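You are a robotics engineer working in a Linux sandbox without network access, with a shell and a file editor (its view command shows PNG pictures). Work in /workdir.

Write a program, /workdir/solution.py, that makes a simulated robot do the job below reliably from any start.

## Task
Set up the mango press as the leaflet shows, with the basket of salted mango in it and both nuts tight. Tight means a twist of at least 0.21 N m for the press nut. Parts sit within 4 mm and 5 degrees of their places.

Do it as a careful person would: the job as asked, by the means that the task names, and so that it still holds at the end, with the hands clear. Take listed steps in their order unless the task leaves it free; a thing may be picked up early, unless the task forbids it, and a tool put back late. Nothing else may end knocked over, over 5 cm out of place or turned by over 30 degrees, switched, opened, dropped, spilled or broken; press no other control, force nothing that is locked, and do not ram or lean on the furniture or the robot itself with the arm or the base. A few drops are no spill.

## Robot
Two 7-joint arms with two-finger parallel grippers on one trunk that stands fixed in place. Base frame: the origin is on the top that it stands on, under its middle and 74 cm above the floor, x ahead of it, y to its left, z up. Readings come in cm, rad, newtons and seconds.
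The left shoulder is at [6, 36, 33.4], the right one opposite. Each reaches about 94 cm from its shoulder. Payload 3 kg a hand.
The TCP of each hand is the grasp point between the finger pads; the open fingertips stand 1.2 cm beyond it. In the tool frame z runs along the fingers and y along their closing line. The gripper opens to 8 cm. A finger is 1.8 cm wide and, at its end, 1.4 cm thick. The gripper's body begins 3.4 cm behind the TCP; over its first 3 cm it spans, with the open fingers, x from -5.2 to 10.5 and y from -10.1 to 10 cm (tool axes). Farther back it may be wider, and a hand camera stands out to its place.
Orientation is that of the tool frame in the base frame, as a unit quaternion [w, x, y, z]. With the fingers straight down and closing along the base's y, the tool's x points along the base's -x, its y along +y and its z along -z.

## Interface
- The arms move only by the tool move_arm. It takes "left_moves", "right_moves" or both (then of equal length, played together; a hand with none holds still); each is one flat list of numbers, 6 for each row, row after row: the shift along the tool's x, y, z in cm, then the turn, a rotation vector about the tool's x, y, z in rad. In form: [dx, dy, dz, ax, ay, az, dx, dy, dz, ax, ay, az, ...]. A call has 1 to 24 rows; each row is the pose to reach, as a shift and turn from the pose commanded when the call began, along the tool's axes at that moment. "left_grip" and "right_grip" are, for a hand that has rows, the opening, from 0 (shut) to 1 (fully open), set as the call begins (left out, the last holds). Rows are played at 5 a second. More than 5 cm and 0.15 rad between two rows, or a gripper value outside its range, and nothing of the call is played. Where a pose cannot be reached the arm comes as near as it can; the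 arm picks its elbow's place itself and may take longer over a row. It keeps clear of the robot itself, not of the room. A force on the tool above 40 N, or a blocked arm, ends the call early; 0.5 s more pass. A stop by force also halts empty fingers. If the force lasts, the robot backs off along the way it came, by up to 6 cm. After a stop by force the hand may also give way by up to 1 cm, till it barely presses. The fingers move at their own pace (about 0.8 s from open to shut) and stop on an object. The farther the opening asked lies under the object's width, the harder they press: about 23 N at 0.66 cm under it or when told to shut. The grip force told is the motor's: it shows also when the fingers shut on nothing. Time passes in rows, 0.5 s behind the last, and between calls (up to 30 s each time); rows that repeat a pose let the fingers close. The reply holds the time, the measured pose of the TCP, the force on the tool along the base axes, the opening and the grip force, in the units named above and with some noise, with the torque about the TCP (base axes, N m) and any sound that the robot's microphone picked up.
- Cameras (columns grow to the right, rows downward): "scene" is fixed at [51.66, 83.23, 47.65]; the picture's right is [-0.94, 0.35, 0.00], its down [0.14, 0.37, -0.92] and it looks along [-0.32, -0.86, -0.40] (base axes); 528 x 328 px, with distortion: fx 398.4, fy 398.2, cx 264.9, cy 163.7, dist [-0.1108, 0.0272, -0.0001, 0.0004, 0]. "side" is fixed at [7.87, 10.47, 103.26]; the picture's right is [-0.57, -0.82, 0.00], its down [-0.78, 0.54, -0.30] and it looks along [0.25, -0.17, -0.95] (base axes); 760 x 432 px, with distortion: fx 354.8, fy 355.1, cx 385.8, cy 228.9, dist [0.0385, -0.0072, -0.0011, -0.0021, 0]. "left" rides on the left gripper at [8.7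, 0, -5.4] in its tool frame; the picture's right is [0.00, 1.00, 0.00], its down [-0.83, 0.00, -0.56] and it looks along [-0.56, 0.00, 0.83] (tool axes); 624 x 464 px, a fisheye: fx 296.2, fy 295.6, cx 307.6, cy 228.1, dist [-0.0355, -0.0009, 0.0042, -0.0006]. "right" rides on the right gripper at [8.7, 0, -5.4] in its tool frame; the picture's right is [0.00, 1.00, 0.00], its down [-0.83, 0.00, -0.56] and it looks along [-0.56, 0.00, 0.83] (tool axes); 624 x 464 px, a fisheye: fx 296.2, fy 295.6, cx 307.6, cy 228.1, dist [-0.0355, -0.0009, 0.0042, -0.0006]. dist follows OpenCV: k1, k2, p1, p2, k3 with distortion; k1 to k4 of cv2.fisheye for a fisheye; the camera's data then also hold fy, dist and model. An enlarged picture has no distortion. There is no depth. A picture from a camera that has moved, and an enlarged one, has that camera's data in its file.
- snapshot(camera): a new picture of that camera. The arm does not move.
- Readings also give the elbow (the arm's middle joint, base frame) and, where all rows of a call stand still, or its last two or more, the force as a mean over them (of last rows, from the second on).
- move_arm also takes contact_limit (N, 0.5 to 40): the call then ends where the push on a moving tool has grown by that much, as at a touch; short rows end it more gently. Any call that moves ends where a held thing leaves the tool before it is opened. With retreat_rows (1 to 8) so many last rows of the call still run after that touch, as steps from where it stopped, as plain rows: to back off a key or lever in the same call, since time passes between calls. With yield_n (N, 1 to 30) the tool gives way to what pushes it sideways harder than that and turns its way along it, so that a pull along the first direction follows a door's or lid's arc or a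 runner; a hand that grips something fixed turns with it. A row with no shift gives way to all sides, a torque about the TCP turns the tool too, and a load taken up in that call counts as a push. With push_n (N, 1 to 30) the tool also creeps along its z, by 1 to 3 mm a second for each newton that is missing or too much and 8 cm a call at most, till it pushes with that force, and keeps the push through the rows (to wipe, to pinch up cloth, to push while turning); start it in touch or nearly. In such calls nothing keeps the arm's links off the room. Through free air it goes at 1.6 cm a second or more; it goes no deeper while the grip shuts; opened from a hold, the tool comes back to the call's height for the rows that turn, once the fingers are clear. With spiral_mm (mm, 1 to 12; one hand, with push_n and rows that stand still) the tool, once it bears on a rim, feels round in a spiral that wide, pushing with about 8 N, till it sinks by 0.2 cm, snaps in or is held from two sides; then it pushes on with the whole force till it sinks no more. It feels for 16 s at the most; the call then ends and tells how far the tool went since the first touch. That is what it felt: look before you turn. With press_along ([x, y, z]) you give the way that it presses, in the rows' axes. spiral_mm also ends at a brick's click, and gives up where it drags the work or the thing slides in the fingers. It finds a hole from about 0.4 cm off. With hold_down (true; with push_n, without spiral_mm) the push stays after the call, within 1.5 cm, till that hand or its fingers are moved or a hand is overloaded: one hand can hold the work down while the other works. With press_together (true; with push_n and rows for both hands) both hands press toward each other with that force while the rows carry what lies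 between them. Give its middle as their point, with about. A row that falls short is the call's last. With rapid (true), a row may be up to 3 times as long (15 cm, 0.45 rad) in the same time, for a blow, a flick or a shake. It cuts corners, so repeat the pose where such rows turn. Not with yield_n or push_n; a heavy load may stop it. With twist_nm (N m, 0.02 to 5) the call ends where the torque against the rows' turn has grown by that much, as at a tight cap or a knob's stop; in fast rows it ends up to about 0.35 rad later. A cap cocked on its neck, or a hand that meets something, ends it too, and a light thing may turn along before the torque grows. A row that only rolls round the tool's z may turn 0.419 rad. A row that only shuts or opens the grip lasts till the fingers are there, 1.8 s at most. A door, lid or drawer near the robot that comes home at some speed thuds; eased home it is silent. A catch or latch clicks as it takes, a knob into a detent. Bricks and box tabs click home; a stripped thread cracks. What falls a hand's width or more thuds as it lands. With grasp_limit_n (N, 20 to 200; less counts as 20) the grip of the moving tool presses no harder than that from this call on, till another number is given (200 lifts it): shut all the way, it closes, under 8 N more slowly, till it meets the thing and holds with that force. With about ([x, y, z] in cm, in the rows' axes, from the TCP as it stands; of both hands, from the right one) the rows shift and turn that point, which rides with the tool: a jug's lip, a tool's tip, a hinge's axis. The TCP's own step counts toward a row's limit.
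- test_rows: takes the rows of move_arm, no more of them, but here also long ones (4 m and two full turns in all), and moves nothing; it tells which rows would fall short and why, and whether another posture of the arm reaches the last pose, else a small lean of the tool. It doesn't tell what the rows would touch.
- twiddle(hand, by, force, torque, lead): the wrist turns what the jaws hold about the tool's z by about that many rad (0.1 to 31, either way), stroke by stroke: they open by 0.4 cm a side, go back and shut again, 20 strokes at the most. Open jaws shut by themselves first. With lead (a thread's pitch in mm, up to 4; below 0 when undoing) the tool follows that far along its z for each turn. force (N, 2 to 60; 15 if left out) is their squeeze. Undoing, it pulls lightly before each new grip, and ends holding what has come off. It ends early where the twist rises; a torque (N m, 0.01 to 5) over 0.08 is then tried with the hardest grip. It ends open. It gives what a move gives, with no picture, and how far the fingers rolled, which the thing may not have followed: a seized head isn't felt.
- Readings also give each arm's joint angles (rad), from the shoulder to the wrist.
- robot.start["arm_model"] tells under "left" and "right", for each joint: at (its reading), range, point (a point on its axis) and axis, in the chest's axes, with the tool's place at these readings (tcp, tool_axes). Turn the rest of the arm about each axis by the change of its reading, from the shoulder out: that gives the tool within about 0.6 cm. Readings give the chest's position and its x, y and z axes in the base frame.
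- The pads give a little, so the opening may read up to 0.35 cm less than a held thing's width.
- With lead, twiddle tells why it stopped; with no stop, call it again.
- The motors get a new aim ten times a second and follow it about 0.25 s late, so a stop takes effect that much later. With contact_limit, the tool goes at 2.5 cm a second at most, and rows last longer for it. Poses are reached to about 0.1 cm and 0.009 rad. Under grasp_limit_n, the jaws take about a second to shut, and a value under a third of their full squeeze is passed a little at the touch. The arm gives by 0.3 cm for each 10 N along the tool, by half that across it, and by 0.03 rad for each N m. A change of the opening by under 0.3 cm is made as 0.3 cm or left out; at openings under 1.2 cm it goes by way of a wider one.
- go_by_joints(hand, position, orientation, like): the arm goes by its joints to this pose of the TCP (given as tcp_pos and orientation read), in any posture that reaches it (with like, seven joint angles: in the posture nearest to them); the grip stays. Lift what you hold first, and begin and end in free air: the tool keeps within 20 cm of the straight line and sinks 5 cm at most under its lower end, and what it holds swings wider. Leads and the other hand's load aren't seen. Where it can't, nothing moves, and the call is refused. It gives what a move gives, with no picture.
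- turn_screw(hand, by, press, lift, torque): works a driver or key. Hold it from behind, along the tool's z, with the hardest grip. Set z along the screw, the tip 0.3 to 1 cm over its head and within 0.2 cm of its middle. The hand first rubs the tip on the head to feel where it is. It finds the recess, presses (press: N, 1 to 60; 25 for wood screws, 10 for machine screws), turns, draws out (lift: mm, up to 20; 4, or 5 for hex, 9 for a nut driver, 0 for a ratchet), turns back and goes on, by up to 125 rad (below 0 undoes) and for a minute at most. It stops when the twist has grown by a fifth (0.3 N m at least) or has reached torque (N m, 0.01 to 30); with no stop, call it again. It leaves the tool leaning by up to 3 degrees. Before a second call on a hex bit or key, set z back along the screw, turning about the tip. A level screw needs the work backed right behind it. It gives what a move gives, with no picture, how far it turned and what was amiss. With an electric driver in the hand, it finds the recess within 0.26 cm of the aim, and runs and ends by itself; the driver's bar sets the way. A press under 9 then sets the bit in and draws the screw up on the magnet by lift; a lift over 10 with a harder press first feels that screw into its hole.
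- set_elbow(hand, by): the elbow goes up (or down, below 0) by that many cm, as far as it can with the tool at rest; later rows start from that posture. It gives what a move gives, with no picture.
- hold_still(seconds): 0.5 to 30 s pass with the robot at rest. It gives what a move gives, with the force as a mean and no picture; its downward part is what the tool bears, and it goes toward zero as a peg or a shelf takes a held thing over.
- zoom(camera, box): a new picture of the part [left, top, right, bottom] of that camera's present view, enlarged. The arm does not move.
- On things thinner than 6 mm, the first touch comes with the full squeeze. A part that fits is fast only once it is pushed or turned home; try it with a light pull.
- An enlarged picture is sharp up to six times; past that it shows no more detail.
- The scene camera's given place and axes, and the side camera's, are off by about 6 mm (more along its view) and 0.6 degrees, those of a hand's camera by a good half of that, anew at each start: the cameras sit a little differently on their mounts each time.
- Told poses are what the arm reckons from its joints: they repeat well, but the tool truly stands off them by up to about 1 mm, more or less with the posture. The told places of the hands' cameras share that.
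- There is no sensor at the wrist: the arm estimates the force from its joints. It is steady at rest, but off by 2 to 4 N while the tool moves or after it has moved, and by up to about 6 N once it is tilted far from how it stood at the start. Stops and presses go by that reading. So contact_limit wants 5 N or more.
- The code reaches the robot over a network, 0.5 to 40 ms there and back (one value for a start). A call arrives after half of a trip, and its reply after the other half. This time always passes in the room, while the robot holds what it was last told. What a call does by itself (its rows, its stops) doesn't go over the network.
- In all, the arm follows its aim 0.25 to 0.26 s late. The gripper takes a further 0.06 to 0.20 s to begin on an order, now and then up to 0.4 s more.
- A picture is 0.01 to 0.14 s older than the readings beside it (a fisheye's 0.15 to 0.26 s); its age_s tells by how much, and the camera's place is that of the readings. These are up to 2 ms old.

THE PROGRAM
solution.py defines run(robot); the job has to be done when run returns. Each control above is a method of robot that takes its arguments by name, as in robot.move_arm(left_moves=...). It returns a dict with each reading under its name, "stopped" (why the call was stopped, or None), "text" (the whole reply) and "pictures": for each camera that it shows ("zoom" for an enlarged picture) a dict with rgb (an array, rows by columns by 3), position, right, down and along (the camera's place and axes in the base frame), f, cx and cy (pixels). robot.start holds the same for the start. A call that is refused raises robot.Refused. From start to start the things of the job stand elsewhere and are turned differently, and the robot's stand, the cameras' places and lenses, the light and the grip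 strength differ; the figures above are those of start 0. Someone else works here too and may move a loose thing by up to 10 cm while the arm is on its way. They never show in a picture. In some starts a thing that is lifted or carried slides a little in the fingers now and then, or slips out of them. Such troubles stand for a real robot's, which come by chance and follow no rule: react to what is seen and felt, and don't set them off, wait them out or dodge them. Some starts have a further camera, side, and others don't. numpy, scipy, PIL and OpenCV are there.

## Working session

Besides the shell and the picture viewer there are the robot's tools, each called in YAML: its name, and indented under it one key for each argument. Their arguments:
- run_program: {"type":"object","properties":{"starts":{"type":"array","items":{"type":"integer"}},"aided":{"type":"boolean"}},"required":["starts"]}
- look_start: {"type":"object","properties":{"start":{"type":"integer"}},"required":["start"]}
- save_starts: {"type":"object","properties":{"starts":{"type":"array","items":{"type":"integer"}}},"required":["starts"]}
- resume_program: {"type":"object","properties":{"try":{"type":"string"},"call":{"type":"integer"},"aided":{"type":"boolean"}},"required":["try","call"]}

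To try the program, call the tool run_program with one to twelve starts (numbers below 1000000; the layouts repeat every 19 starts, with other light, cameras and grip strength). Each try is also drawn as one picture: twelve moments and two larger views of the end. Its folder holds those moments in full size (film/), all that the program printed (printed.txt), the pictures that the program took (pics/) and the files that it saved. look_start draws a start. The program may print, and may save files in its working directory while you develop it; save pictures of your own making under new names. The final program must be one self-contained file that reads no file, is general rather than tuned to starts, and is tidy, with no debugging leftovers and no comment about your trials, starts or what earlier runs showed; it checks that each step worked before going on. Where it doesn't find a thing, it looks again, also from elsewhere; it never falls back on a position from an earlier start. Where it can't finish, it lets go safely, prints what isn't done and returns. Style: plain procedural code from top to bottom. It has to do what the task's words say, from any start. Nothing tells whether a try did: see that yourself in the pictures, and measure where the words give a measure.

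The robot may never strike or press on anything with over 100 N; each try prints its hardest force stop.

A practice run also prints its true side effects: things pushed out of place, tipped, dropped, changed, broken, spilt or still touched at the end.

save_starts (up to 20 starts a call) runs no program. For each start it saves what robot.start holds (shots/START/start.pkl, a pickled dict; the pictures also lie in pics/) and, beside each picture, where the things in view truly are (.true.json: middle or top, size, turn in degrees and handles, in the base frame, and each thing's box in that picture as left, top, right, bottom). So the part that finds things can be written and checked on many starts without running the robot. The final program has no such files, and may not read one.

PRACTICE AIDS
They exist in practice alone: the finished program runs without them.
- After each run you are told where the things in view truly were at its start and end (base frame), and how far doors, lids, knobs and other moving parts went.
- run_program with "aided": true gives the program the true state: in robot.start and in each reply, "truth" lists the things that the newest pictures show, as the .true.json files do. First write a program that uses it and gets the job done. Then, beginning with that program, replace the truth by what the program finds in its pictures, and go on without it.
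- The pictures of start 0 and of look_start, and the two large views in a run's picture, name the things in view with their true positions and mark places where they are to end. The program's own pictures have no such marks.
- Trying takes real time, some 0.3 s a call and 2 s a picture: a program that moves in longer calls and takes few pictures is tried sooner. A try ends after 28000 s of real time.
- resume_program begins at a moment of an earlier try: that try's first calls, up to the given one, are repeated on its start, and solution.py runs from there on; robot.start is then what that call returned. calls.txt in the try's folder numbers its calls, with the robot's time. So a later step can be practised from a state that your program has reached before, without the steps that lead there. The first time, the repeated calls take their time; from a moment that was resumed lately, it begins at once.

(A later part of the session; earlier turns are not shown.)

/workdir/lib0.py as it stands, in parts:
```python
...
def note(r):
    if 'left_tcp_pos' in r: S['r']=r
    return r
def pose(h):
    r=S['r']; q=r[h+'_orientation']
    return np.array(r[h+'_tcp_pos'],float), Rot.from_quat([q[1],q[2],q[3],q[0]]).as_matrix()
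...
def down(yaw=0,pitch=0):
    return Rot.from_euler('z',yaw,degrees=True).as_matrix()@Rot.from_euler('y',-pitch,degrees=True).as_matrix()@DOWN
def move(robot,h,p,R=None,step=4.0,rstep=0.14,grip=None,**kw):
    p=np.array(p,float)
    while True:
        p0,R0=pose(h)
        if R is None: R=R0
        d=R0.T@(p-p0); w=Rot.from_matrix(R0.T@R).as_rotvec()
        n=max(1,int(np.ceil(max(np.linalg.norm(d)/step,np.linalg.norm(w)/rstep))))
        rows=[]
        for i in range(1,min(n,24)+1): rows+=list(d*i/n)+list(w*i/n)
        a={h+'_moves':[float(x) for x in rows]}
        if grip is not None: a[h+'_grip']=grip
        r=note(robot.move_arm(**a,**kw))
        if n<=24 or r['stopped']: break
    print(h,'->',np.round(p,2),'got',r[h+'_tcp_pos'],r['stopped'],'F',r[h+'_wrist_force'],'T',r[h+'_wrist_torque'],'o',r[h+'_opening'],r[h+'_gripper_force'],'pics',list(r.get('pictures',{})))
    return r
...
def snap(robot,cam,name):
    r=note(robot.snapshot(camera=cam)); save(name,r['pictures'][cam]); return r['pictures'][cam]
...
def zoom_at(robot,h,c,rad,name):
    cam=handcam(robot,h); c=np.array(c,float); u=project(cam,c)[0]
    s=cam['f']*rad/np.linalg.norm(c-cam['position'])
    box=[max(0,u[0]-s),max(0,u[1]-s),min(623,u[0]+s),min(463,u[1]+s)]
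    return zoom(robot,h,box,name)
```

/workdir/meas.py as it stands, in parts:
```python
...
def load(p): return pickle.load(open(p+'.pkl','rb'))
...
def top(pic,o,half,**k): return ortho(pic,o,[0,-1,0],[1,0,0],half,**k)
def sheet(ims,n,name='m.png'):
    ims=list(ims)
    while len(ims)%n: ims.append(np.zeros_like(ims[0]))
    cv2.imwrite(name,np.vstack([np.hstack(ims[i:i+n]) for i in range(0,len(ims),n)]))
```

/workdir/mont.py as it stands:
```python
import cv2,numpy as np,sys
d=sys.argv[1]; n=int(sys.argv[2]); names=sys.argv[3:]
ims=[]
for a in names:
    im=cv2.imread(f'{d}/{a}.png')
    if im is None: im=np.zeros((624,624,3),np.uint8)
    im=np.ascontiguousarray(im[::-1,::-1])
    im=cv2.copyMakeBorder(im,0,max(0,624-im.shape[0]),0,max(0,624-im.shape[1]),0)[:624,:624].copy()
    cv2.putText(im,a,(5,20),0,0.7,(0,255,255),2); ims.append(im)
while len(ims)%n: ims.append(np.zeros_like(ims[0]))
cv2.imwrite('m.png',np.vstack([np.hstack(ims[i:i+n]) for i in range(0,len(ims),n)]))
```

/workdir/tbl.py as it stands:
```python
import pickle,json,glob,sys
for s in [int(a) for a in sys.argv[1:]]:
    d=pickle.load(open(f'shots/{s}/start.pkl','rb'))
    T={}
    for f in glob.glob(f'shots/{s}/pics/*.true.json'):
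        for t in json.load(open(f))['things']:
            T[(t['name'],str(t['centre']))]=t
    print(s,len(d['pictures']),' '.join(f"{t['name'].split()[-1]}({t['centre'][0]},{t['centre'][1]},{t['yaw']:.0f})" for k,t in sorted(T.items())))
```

View /workdir/runs/004_start0/film.png

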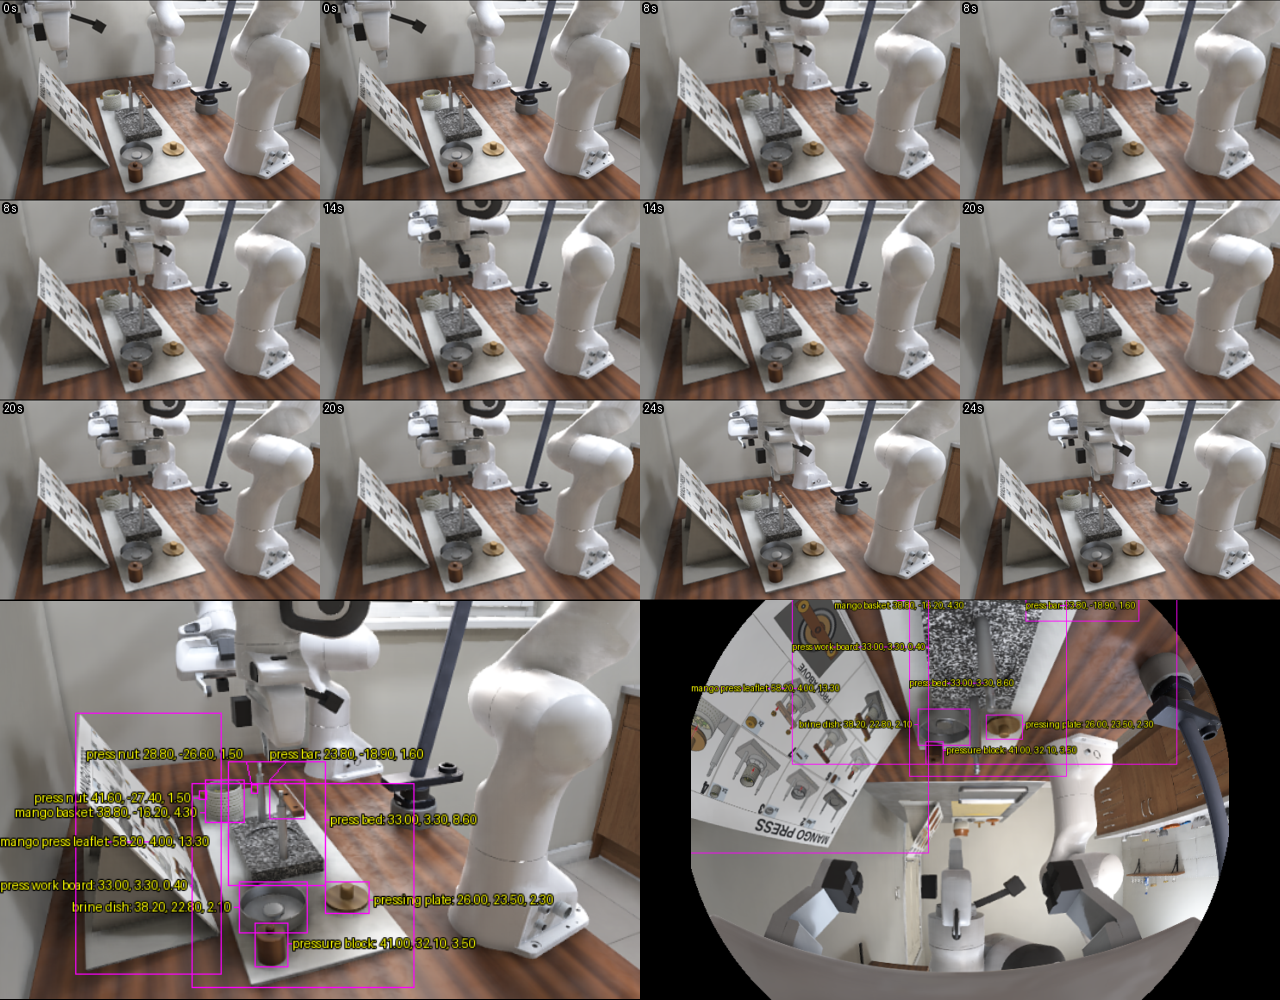

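View /workdir/m.png

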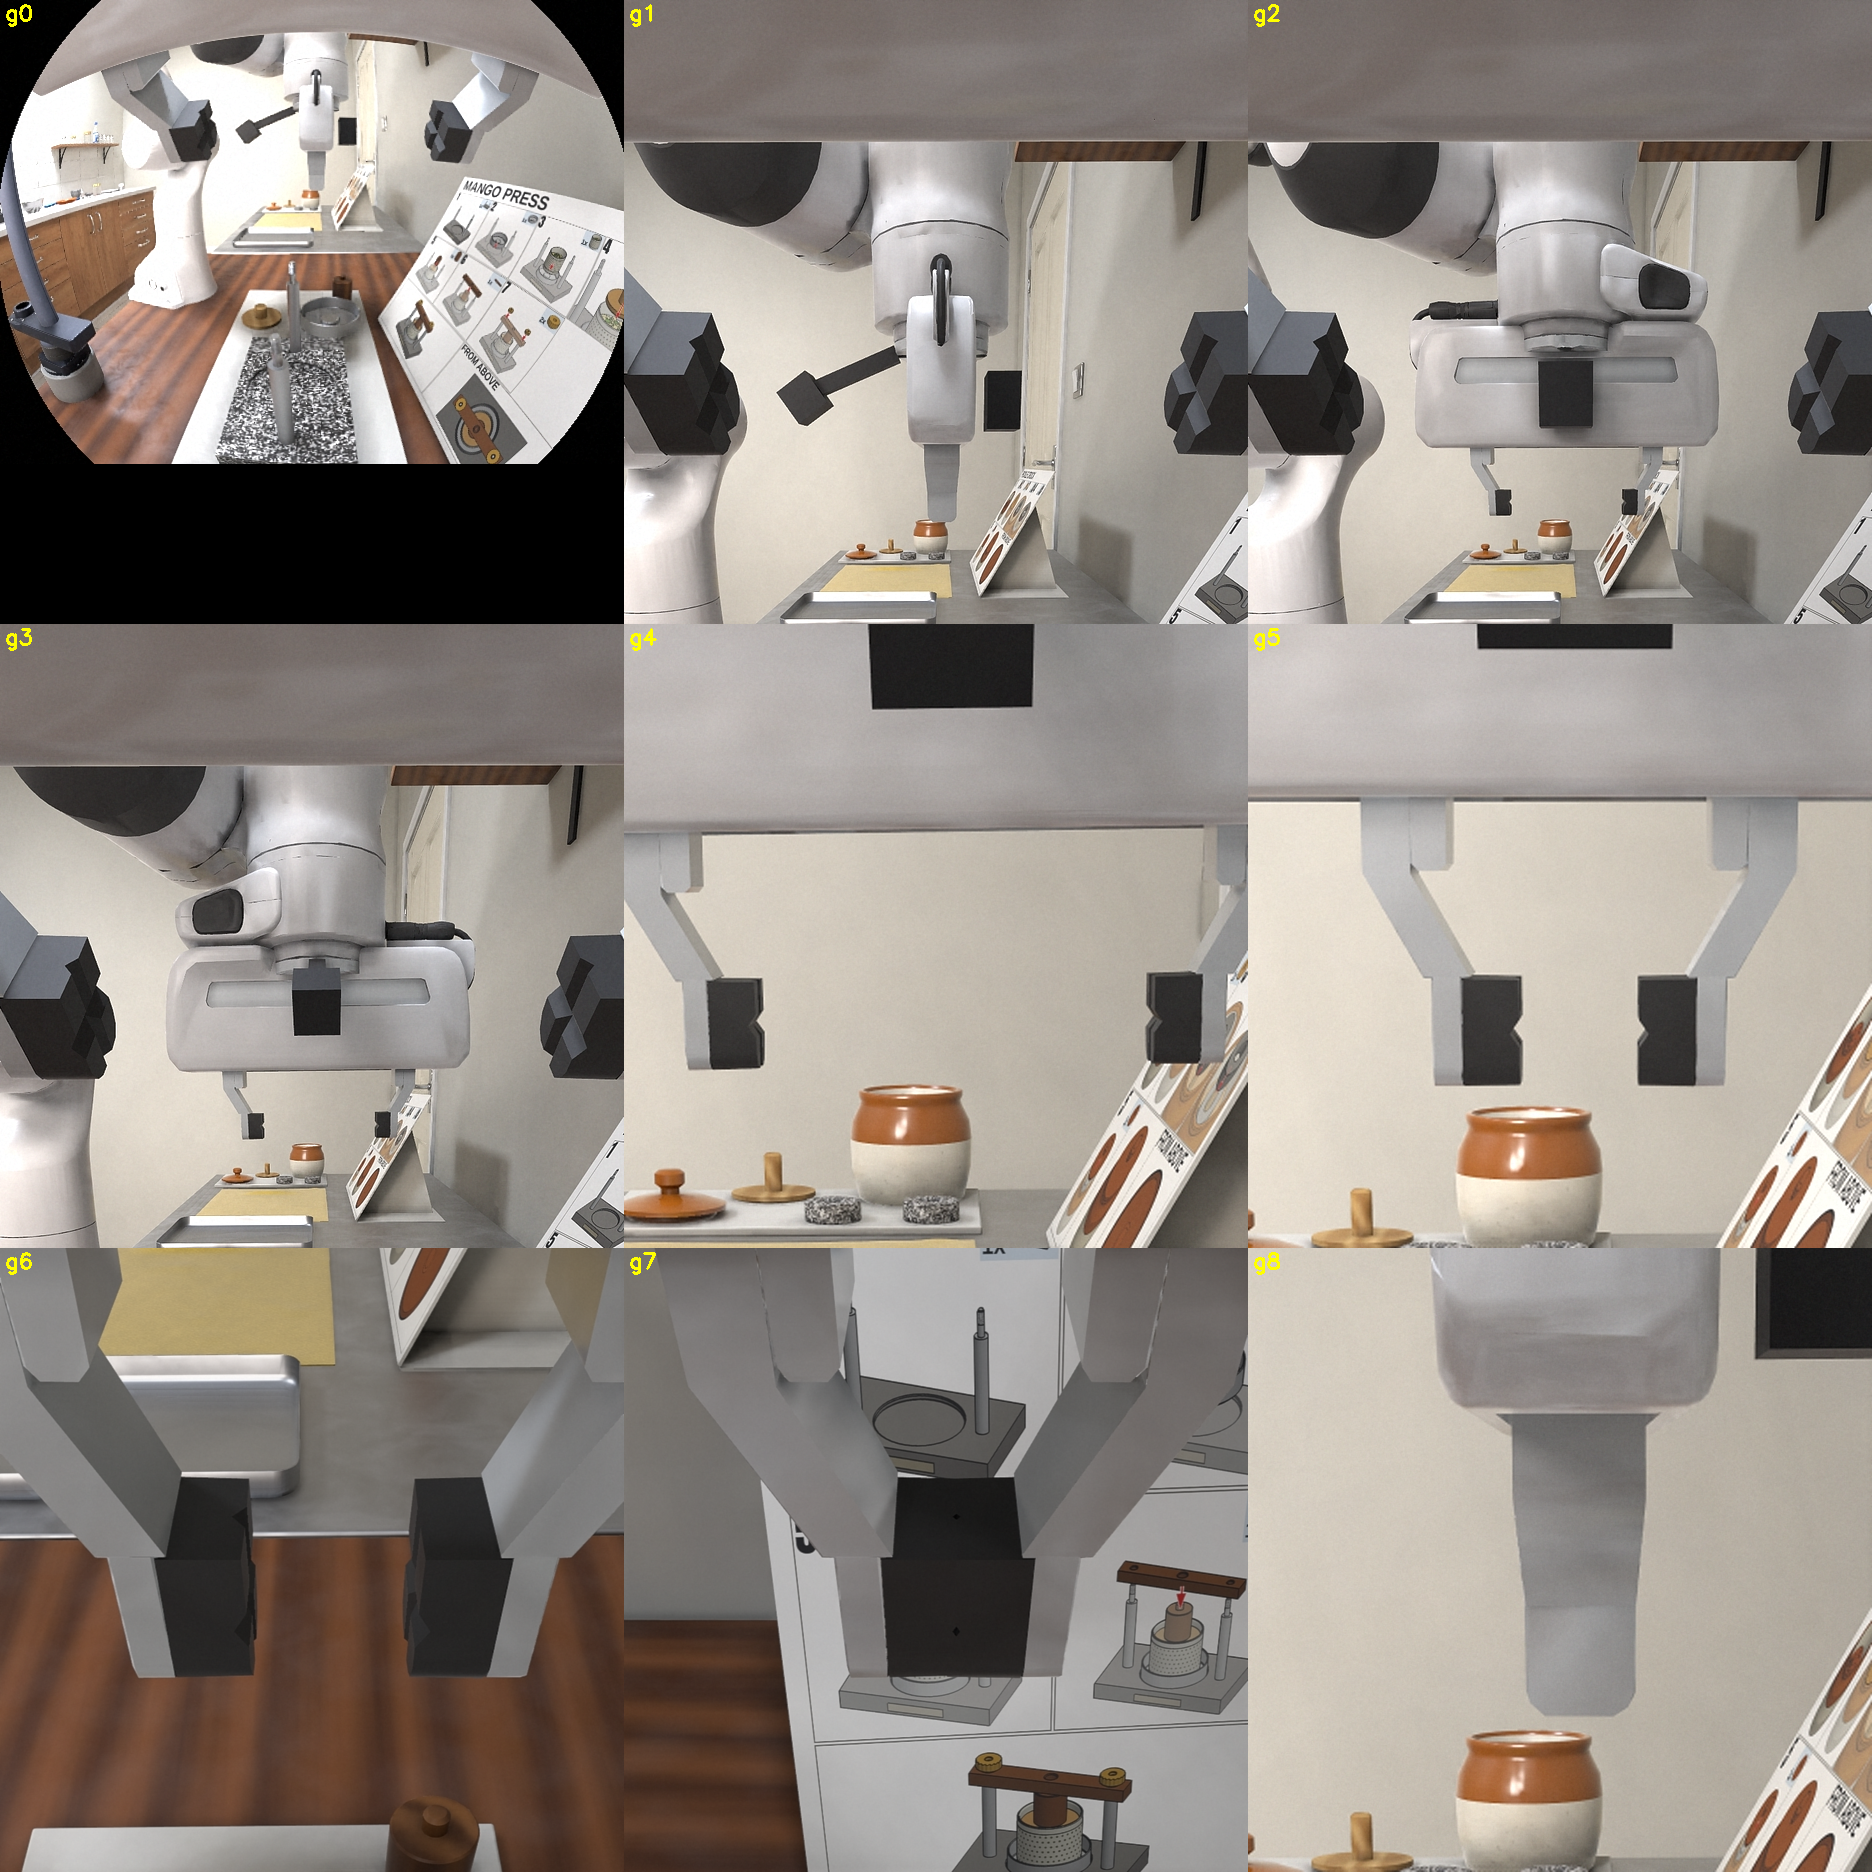

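```bash
cd /workdir; python3 - <<'E'
from meas import *
import pickle
ims=[]
for s,c in ((0,'side'),(18,'side'),(17,'side'),(10,'side'),(13,'scene'),(2,'side')):
    d=pickle.load(open(f'shots/{s}/start.pkl','rb'))
    im=top(d['pictures'][c],[30,0,0],75,grid=10); cv2.putText(im,str(s),(5,20),0,.7,(0,255,255),2); ims.append(im)
sheet(ims,3)
E
```

```text
(no output)
```

View /workdir/m.png

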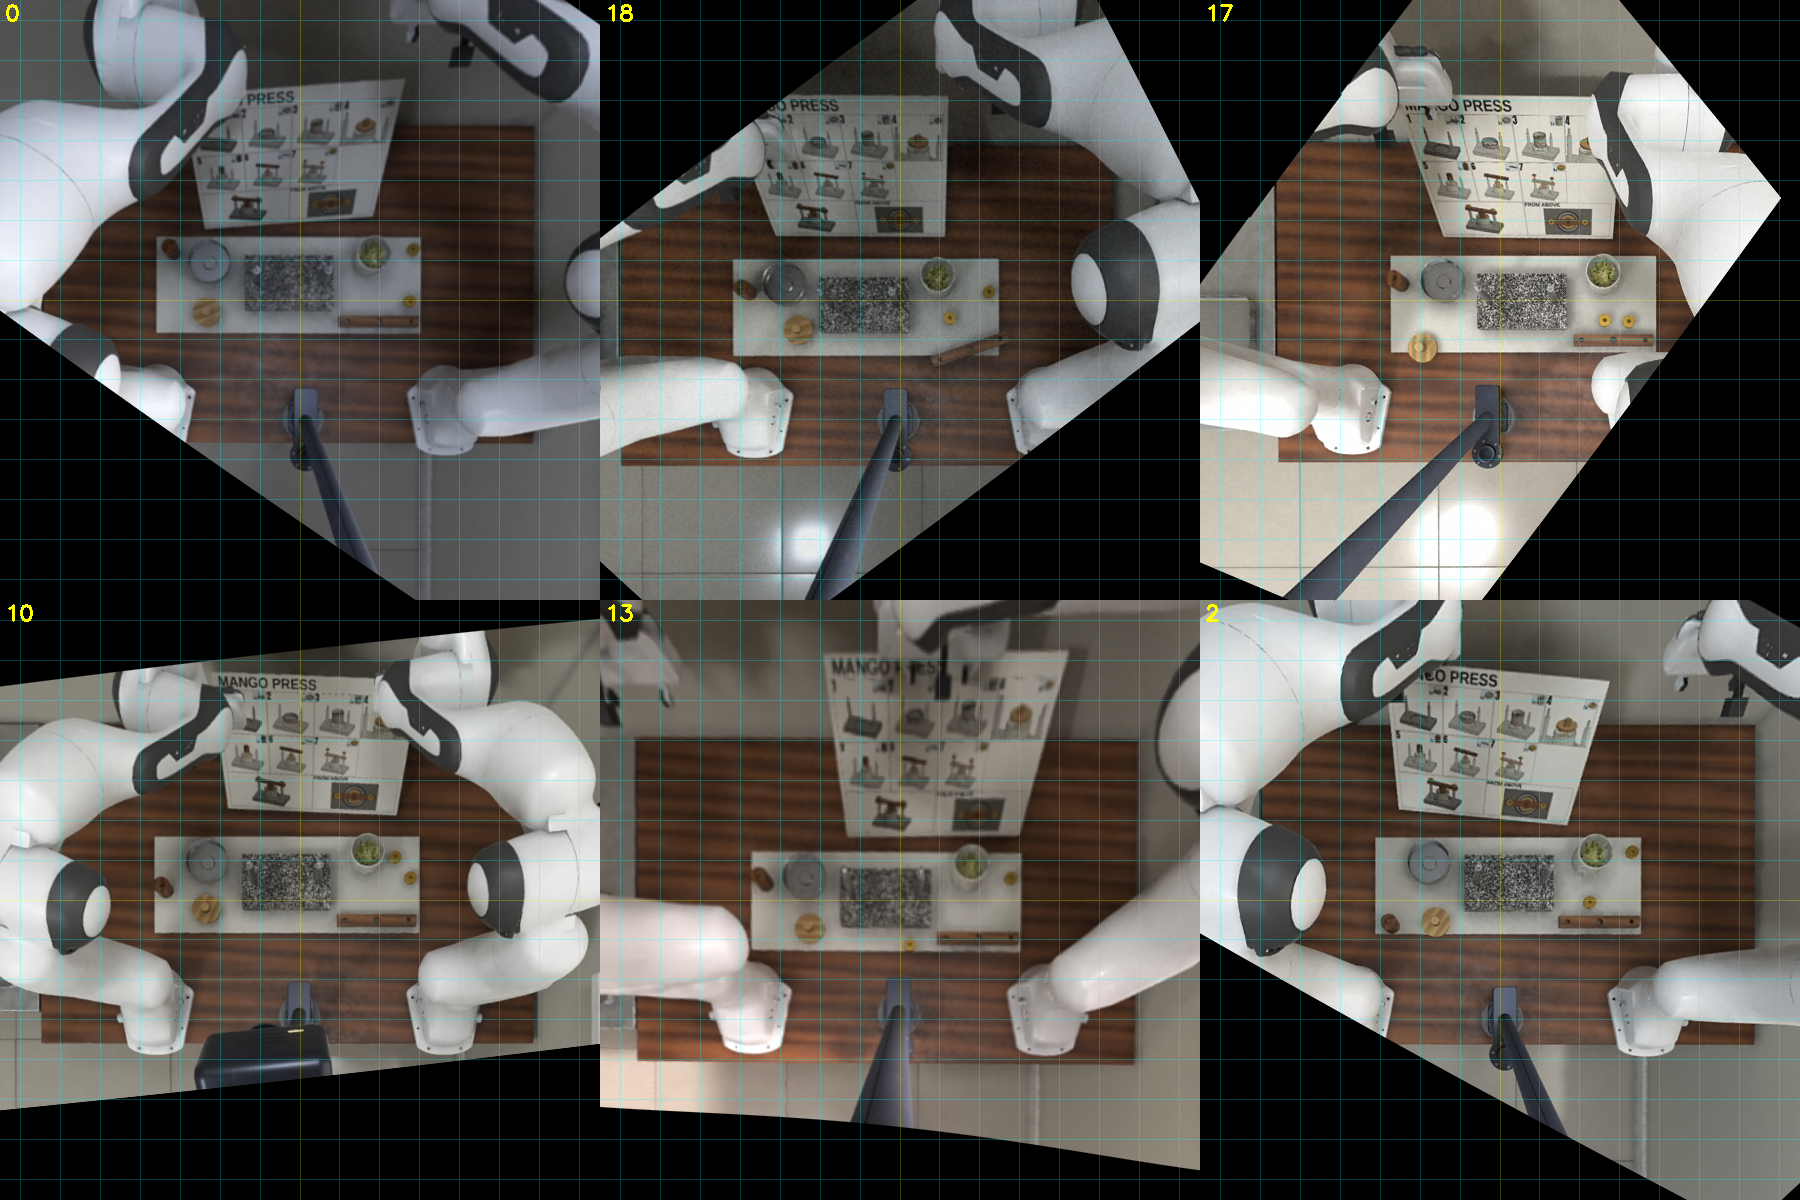

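```bash
cd /workdir
cat lib0.py > solution.py; cat >> solution.py <<'E'
def truth(robot):
    r=robot.snapshot(camera='side')
    for t in r['truth']:
        if 'leaf' not in t['name'] and 'board' not in t['name']: print('   T',t['name'],t['centre'],t['yaw'],t['tilt'],t.get('foot_top_z'))
def go(robot,h,p,R=None,**k):
    r=move(robot,h,p,R,**k); print('      J',r[h+'_joint angles'],r[h+'_elbow'],[l for l in r['text'].split('\n') if not l.startswith(('left_','right_','chest','time'))]); return r
def fine(robot,h,p,R):
    for i in range(2): go(robot,h,p,R)
def run(robot):
    note(robot.start)
    go(robot,'left',[42,25,32],down())
    go(robot,'right',[48,-38,38],down())
    h='left'
    go(robot,h,[38.2,17.7,20],down(0))
    for i in range(4):
        r=note(robot.hold_still(seconds=0.5)); print(r['left_tcp_pos'],r['left_orientation'],r['left_wrist_force'])
    # dish, wall on the -y side
    fine(robot,h,[38.2,17.7,8],down(0))
    go(robot,h,[38.2,17.7,8],down(0),grip=0.3)
    go(robot,h,[38.2,17.7,2.9],down(0),contact_limit=8)
    zoom_at(robot,h,[38.2,22.8,3],7,'dish_pre')
    go(robot,h,[38.2,17.7,2.9],down(0),grip=0)
    go(robot,h,[38.2,17.7,21],down(0))
    zoom_at(robot,h,[38.2,22.8,21],7,'dish_held')
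    R=down(-90)
    go(robot,h,[33-5.1,3.3,21],R)
    snap(robot,h,'dish_over')
    fine(robot,h,[33-5.1,3.3,7],R)
    snap(robot,h,'dish_hover')
    go(robot,h,[33-5.1,3.3,4],R,contact_limit=8,step=0.3)
    go(robot,h,pose(h)[0],R,grip=0.2)
    truth(robot)
    go(robot,h,[33-5.1,3.3,21],R)
    zoom_at(robot,h,[33,3.3,4],9,'dish_set')
    # basket
    go(robot,h,[38.8-3.88,-16.2,21],R)
    fine(robot,h,[38.8-3.88,-16.2,11],R)
    go(robot,h,[38.8-3.88,-16.2,7.3],R,contact_limit=8)
    go(robot,h,[38.8-3.88,-16.2,7.3],R,grip=0)
    go(robot,h,[38.8-3.88,-16.2,25],R)
    zoom_at(robot,h,[38.8,-16.2,23],7,'basket_held')
    go(robot,h,[33-3.88,3.3,25],R)
    fine(robot,h,[33-3.88,3.3,12],R)
    snap(robot,h,'basket_hover')
    go(robot,h,[33-3.88,3.3,8],R,contact_limit=8,step=0.3)
    go(robot,h,pose(h)[0],R,grip=0.2)
    truth(robot)
    go(robot,h,[33-3.88,3.3,21],R)
    zoom_at(robot,h,[33,3.3,8],9,'basket_set')
    # plate, right arm
    go(robot,h,[48,38,38],down(0))
    h='right'
    go(robot,h,[42,0,30],down(60))
    go(robot,h,[26,23.5,20],down(60),grip=0.55)
    fine(robot,h,[26,23.5,7],down(60))
    go(robot,h,[26,23.5,3.3],down(60),contact_limit=8)
    zoom_at(robot,h,[26,23.5,2.5],5,'plate_pre')
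    go(robot,h,[26,23.5,3.3],down(60),grip=0)
    go(robot,h,[26,23.5,21],down(60))
    zoom_at(robot,h,[26,23.5,20],5,'plate_held')
    go(robot,h,[33,3.3,21],down(60))
    fine(robot,h,[33,3.3,14],down(60))
    snap(robot,h,'plate_hover')
    go(robot,h,[33,3.3,8],down(60),contact_limit=8,step=0.3)
    go(robot,h,pose(h)[0],down(60),grip=0.45)
    truth(robot)
    go(robot,h,[33,3.3,21],down(60))
    zoom_at(robot,h,[33,3.3,9],6,'plate_set')
    go(robot,h,[42,0,30],down(60))
    go(robot,h,[48,-38,38],down())
    h='left'
    go(robot,h,[41,32.1,20],down(0),grip=0.8)
    fine(robot,h,[41,32.1,9],down(0))
    go(robot,h,[41,32.1,4.6],down(0),contact_limit=8)
    zoom_at(robot,h,[41,32.1,4],4,'block_pre')
    go(robot,h,[41,32.1,4.6],down(0),grip=0)
    go(robot,h,[41,32.1,22],down(0))
    zoom_at(robot,h,[41,32.1,21.4],4,'block_held')
    R=down(-60)
    go(robot,h,[33,3.3,22],R)
    fine(robot,h,[33,3.3,16.5],R)
    snap(robot,h,'block_hover')
    go(robot,h,[33,3.3,11],R,contact_limit=8,step=0.3)
    go(robot,h,pose(h)[0],R,grip=0.7)
    truth(robot)
    go(robot,h,[33,3.3,22],R)
    zoom_at(robot,h,[33,3.3,12],6,'block_set')
    R=down(-90)
    go(robot,h,[23.8,-18.9,20],R,grip=0.6)
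    fine(robot,h,[23.8,-18.9,6],R)
    go(robot,h,[23.8,-18.9,2.2],R,contact_limit=8)
    snap(robot,h,'bar_pre')
    go(robot,h,[23.8,-18.9,2.2],R,grip=0)
    go(robot,h,[23.8,-18.9,20],R)
    snap(robot,h,'bar_held')
    go(robot,h,[33,3.3,20],R)
    fine(robot,h,[33,3.3,18.6],R)
    snap(robot,h,'bar_hover')
    zoom_at(robot,h,[33,11.1,18.8],2,'bar_hole')
    zoom_at(robot,h,[33,-4.5,18.8],4,'bar_far')
    go(robot,h,[33,3.3,14],R,contact_limit=8,step=0.3)
    go(robot,h,pose(h)[0],R,grip=0.6)
    truth(robot)
    go(robot,h,[33,3.3,24],R)
    snap(robot,h,'bar_set')
E
```

```text
(no output)
```

run_program:
  starts: [0]
  aided: true

```text
start 0: the program ran to its end; ended at 114 s after 98 calls; force stops 0; side effects: none; picture: runs/005_start0/film.png
truly, at the start (base frame, cm): brine dish middle [38.2, 22.8, 2.1], turned -90.0 degrees; mango basket middle [38.8, -16.2, 4.3], turned -90.0 degrees; pressing plate middle [26.0, 23.5, 2.3], turned 113.0 degrees; pressure block middle [41.0, 32.1, 3.5], turned -174.0 degrees; press bar middle [23.8, -18.9, 1.6], turned -90.0 degrees; press nut middle [28.8, -26.6, 1.5], turned 44.0 degrees; press nut middle [41.6, -27.4, 1.5], turned -121.0 degrees; mango press leaflet middle [58.2, 4.0, 13.3], turned -86.0 degrees; press bed middle [33.0, 3.3, 8.6], turned -90.0 degrees
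truly, at the end (base frame, cm): brine dish middle [32.9, 3.3, 4.2], turned 180.0 degrees; mango basket middle [33.0, 3.3, 6.8], turned -93.0 degrees; pressing plate middle [33.0, 3.2, 10.0], turned 113.0 degrees; pressure block middle [33.0, 3.3, 12.0], turned 126.0 degrees; press bar middle [33.0, 3.3, 14.6], turned -90.0 degrees; press nut middle [28.8, -26.6, 1.5], turned 44.0 degrees; press nut middle [41.6, -27.4, 1.5], turned -121.0 degrees; press bed middle [33.0, 3.3, 8.6], turned -90.0 degrees; press work board middle [33.0, 3.3, 0.4], turned -90.0 degrees; mango press leaflet middle [58.2, 4.0, 13.3], turned -86.0 degrees
.7 pics []
      J [0.641, 0.311, 0.635, 2.098, -0.251, 0.806, -0.14] [15.88, 22.5, 61.5] ["left joints allow a turn about the tool's z of: [4.014, -2.269]"]
left -> [33.   3.3 20. ] got [32.99, 3.18, 19.97] None F [-0.2, -0.2, -0.3] T [-0.03, -0.06, 0.1] o 2.76 23.1 pics []
      J [0.379, -0.166, 0.517, 2.623, 0.136, 0.668, -0.787] [6.19, 31.5, 65.77] ["left joints allow a turn about the tool's z of: [2.967, -3.491]"]
left -> [33.   3.3 18.6] got [33.01, 3.32, 18.55] None F [1.0, 0.4, -1.5] T [-0.12, 0.01, 0.1] o 2.76 23.0 pics []
      J [0.372, -0.131, 0.522, 2.635, 0.115, 0.623, -0.773] [7.31, 31.1, 65.71] ["left joints allow a turn about the tool's z of: [2.967, -3.491]"]
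left -> [33.   3.3 18.6] got [33.03, 3.3, 18.66] None F [1.1, 0.0, -1.6] T [-0.08, 0.01, 0.05] o 2.76 22.5 pics []
      J [0.372, -0.134, 0.52, 2.634, 0.117, 0.627, -0.775] [7.2, 31.11, 65.7] ["left joints allow a turn about the tool's z of: [2.967, -3.491]"]
left -> [33.   3.3 14. ] got [32.98, 3.28, 15.16] stopped in row 14 (left hand): the force on the tool changed by as much as was asked; the commanded pose now lies on the row's line, as far along as the tool got F [-0.5, 0.1, -0.7] T [-0.12, -0.19, 0.02] o 2.76 23.1 pics []
      J [0.356, -0.028, 0.531, 2.651, 0.021, 0.511, -0.707] [10.4, 29.92, 65.2] ["left joints allow a turn about the tool's z of: [2.793, -2.793]", "stopped in row 14 (left hand): the force on the tool changed by as much as was asked; the commanded pose now lies on the row's line, as far along as the tool got"]
left -> [32.98  3.28 15.16] got [33.0, 3.35, 15.14] None F [-0.5, 0.1, -1.2] T [-0.08, -0.11, 0.0] o 4.76 0.0 pics []
      J [0.354, -0.028, 0.529, 2.648, 0.028, 0.522, -0.709] [10.4, 29.92, 65.2] ["left joints allow a turn about the tool's z of: [2.793, -2.793]"]
   T brine dish [32.9, 3.3, 4.2] 180.0 0 [2.9, 5.5]
   T mango basket [33.0, 3.3, 6.8] -93.0 0 [3.3, 10.3]
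   T pressing plate [33.0, 3.2, 10.0] 113.0 0 [8.5, 11.5]
   T pressure block [33.0, 3.3, 12.0] 126.0 0 [9.3, 14.7]
   T press bar [33.0, 3.3, 14.6] -90.0 0 [13.8, 15.4]
   T press nut [28.8, -26.6, 1.5] 44.0 0 [0.8, 2.2]
   T press nut [41.6, -27.4, 1.5] -121.0 0 [0.8, 2.2]
   T press bed [33.0, 3.3, 8.6] -90.0 0 [0.8, 16.5]
left -> [33.   3.3 24. ] got [32.96, 3.4, 24.03] None F [-0.7, 0.4, -3.8] T [-0.09, -0.14, -0.05] o 4.76 0.0 pics []
      J [0.396, -0.269, 0.489, 2.592, 0.178, 0.796, -0.829] [3.2, 33.0, 65.8] ["left joints allow a turn about the tool's z of: [2.967, -3.491]"]
```

```bash
cd /workdir; grep -v '^      J' runs/005_start0/printed.txt | sed 's/the force on the tool changed.*tool got/TOUCH/; s/pics \[\]//' | cut -c1-170 | head -48; python3 mont.py runs/005_start0 4 dish_held dish_hover basket_held basket_hover plate_held plate_hover block_held block_hover bar_hover bar_hole bar_far bar_set
```

```text
left -> [42. 25. 32.] got [41.95, 24.95, 31.93] None F [0.8, 0.8, 0.2] T [-0.19, 0.02, 0.03] o 8.0 0.0 
right -> [ 48. -38.  38.] got [47.91, -38.05, 37.98] None F [1.1, 1.8, 0.4] T [-0.23, 0.0, -0.01] o 8.0 0.2 
left -> [38.2 17.7 20. ] got [38.18, 17.74, 20.01] None F [1.8, 0.1, -0.2] T [-0.08, 0.15, 0.02] o 8.0 0.0 
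[38.21, 17.74, 20.03] [0.0, 0.0, 1.0, 0.0] [1.4, 0.6, 0.1]
[38.21, 17.74, 20.02] [0.0, 0.0, 1.0, 0.0] [1.3, 0.3, 0.0]
[38.21, 17.74, 20.03] [0.0, 0.0, 1.0, 0.0] [1.5, 0.6, 0.0]
[38.21, 17.74, 20.02] [0.0, 0.0, 1.0, 0.0] [1.5, 0.3, 0.2]
left -> [38.2 17.7  8. ] got [38.19, 17.69, 8.0] None F [-0.7, -1.9, 2.2] T [0.06, -0.11, 0.0] o 8.0 0.0 
left -> [38.2 17.7  8. ] got [38.18, 17.7, 8.01] None F [-0.5, -1.8, 2.4] T [0.06, -0.06, 0.02] o 8.0 0.0 
left -> [38.2 17.7  8. ] got [38.18, 17.7, 8.01] None F [-0.4, -1.5, 2.3] T [0.03, -0.05, 0.0] o 2.44 0.1 
left -> [38.2 17.7  2.9] got [38.23, 17.72, 2.9] None F [-1.2, 0.4, -0.7] T [-0.19, -0.18, 0.0] o 2.44 0.1 
left -> [38.2 17.7  2.9] got [38.22, 17.72, 2.91] None F [-1.5, 0.0, -1.2] T [-0.19, -0.14, 0.01] o 0.37 23.1 
left -> [38.2 17.7 21. ] got [38.09, 17.65, 20.96] None F [-1.2, 2.2, -3.7] T [-0.4, -0.24, -0.02] o 0.37 23.3 
left -> [27.9  3.3 21. ] got [27.96, 3.3, 20.99] None F [0.1, 3.6, -1.3] T [-0.45, 0.07, -0.05] o 0.37 23.4 
left -> [27.9  3.3  7. ] got [27.95, 3.32, 7.03] None F [0.3, 1.3, -1.6] T [-0.22, 0.1, 0.0] o 0.37 23.2 
left -> [27.9  3.3  7. ] got [27.94, 3.32, 6.99] None F [0.6, 0.9, -2.1] T [-0.12, 0.11, 0.03] o 0.37 23.6 
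left -> [27.9  3.3  4. ] got [27.92, 3.24, 5.01] stopped in row 9 (left hand): TOUCH F [-0.7, -0.9, 1.1] T [-0.02, -0.13, 0.03] o 0.37 22.6 
left -> [27.92  3.24  5.01] got [27.93, 3.26, 5.0] None F [-1.1, -0.3, 1.1] T [-0.07, -0.07, -0.05] o 1.56 0.1 
   T brine dish [32.9, 3.2, 4.2] 180.0 0 [2.9, 5.5]
   T mango basket [38.8, -16.2, 4.3] -90.0 0 [0.8, 7.8]
   T pressing plate [26.0, 23.5, 2.3] 113.0 0 [0.8, 3.8]
   T pressure block [41.0, 32.1, 3.5] -174.0 0 [0.8, 6.2]
   T press bar [23.8, -18.9, 1.6] -90.0 0 [0.8, 2.4]
   T press nut [28.8, -26.6, 1.5] 44.0 0 [0.8, 2.2]
   T press nut [41.6, -27.4, 1.5] -121.0 0 [0.8, 2.2]
   T press bed [33.0, 3.3, 8.6] -90.0 0 [0.8, 16.5]
left -> [27.9  3.3 21. ] got [27.79, 3.37, 21.07] None F [-1.1, 1.0, -3.4] T [-0.22, -0.09, 0.01] o 1.56 0.0 
left -> [ 34.92 -16.2   21.  ] got [34.87, -16.22, 20.9] None F [-0.5, 3.3, -1.8] T [-0.38, -0.06, 0.07] o 1.56 0.1 
left -> [ 34.92 -16.2   11.  ] got [34.93, -16.21, 11.02] None F [-1.7, 1.0, -2.2] T [-0.23, -0.22, -0.13] o 1.56 0.0 
left -> [ 34.92 -16.2   11.  ] got [34.93, -16.18, 11.01] None F [-1.5, 1.1, -2.2] T [-0.25, -0.2, -0.14] o 1.56 0.1 
left -> [ 34.92 -16.2    7.3 ] got [34.88, -16.24, 7.27] None F [-0.8, -0.1, 0.3] T [-0.12, -0.17, -0.02] o 1.56 0.1 
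left -> [ 34.92 -16.2    7.3 ] got [34.92, -16.16, 7.34] None F [-2.3, 0.8, 0.2] T [-0.24, -0.34, -0.03] o 0.39 23.1 
left -> [ 34.92 -16.2   25.  ] got [34.95, -16.15, 24.94] None F [0.1, -0.3, -3.2] T [-0.03, 0.12, -0.07] o 0.39 22.9 
left -> [29.12  3.3  25.  ] got [28.96, 3.24, 24.95] None F [0.5, -0.1, -3.7] T [-0.05, 0.11, -0.06] o 0.39 23.1 
left -> [29.12  3.3  12.  ] got [29.18, 3.3, 11.92] None F [-0.5, 1.5, -1.1] T [-0.26, -0.1, 0.06] o 0.37 23.3 
left -> [29.12  3.3  12.  ] got [29.19, 3.32, 12.03] None F [-0.1, 1.3, -1.8] T [-0.21, -0.04, 0.03] o 0.37 23.1 
left -> [29.12  3.3   8.  ] got [29.15, 3.32, 10.27] stopped in row 9 (left hand): TOUCH F [-0.4, -0.1, 0.9] T [-0.06, -0.05, 0.01] o 0.37 23.0 
left -> [29.15  3.32 10.27] got [29.15, 3.32, 10.26] None F [-0.4, 0.1, 1.5] T [-0.07, -0.01, 0.01] o 1.56 0.1 
   T brine dish [32.9, 3.3, 4.2] 180.0 0 [2.9, 5.5]
   T mango basket [32.9, 3.4, 6.8] -93.0 0 [3.3, 10.3]
   T pressing plate [26.0, 23.5, 2.3] 113.0 0 [0.8, 3.8]
   T pressure block [41.0, 32.1, 3.5] -174.0 0 [0.8, 6.2]
   T press bar [23.8, -18.9, 1.6] -90.0 0 [0.8, 2.4]
   T press nut [28.8, -26.6, 1.5] 44.0 0 [0.8, 2.2]
   T press nut [41.6, -27.4, 1.5] -121.0 0 [0.8, 2.2]
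   T press bed [33.0, 3.3, 8.6] -90.0 0 [0.8, 16.5]
left -> [29.12  3.3  21.  ] got [29.07, 3.29, 21.02] None F [0.2, 2.2, -3.6] T [-0.29, -0.02, -0.01] o 1.56 0.0 
left -> [48. 38. 38.] got [47.74, 38.01, 38.05] None F [-0.4, -1.7, -2.3] T [0.12, -0.08, 0.02] o 1.56 0.0 
```

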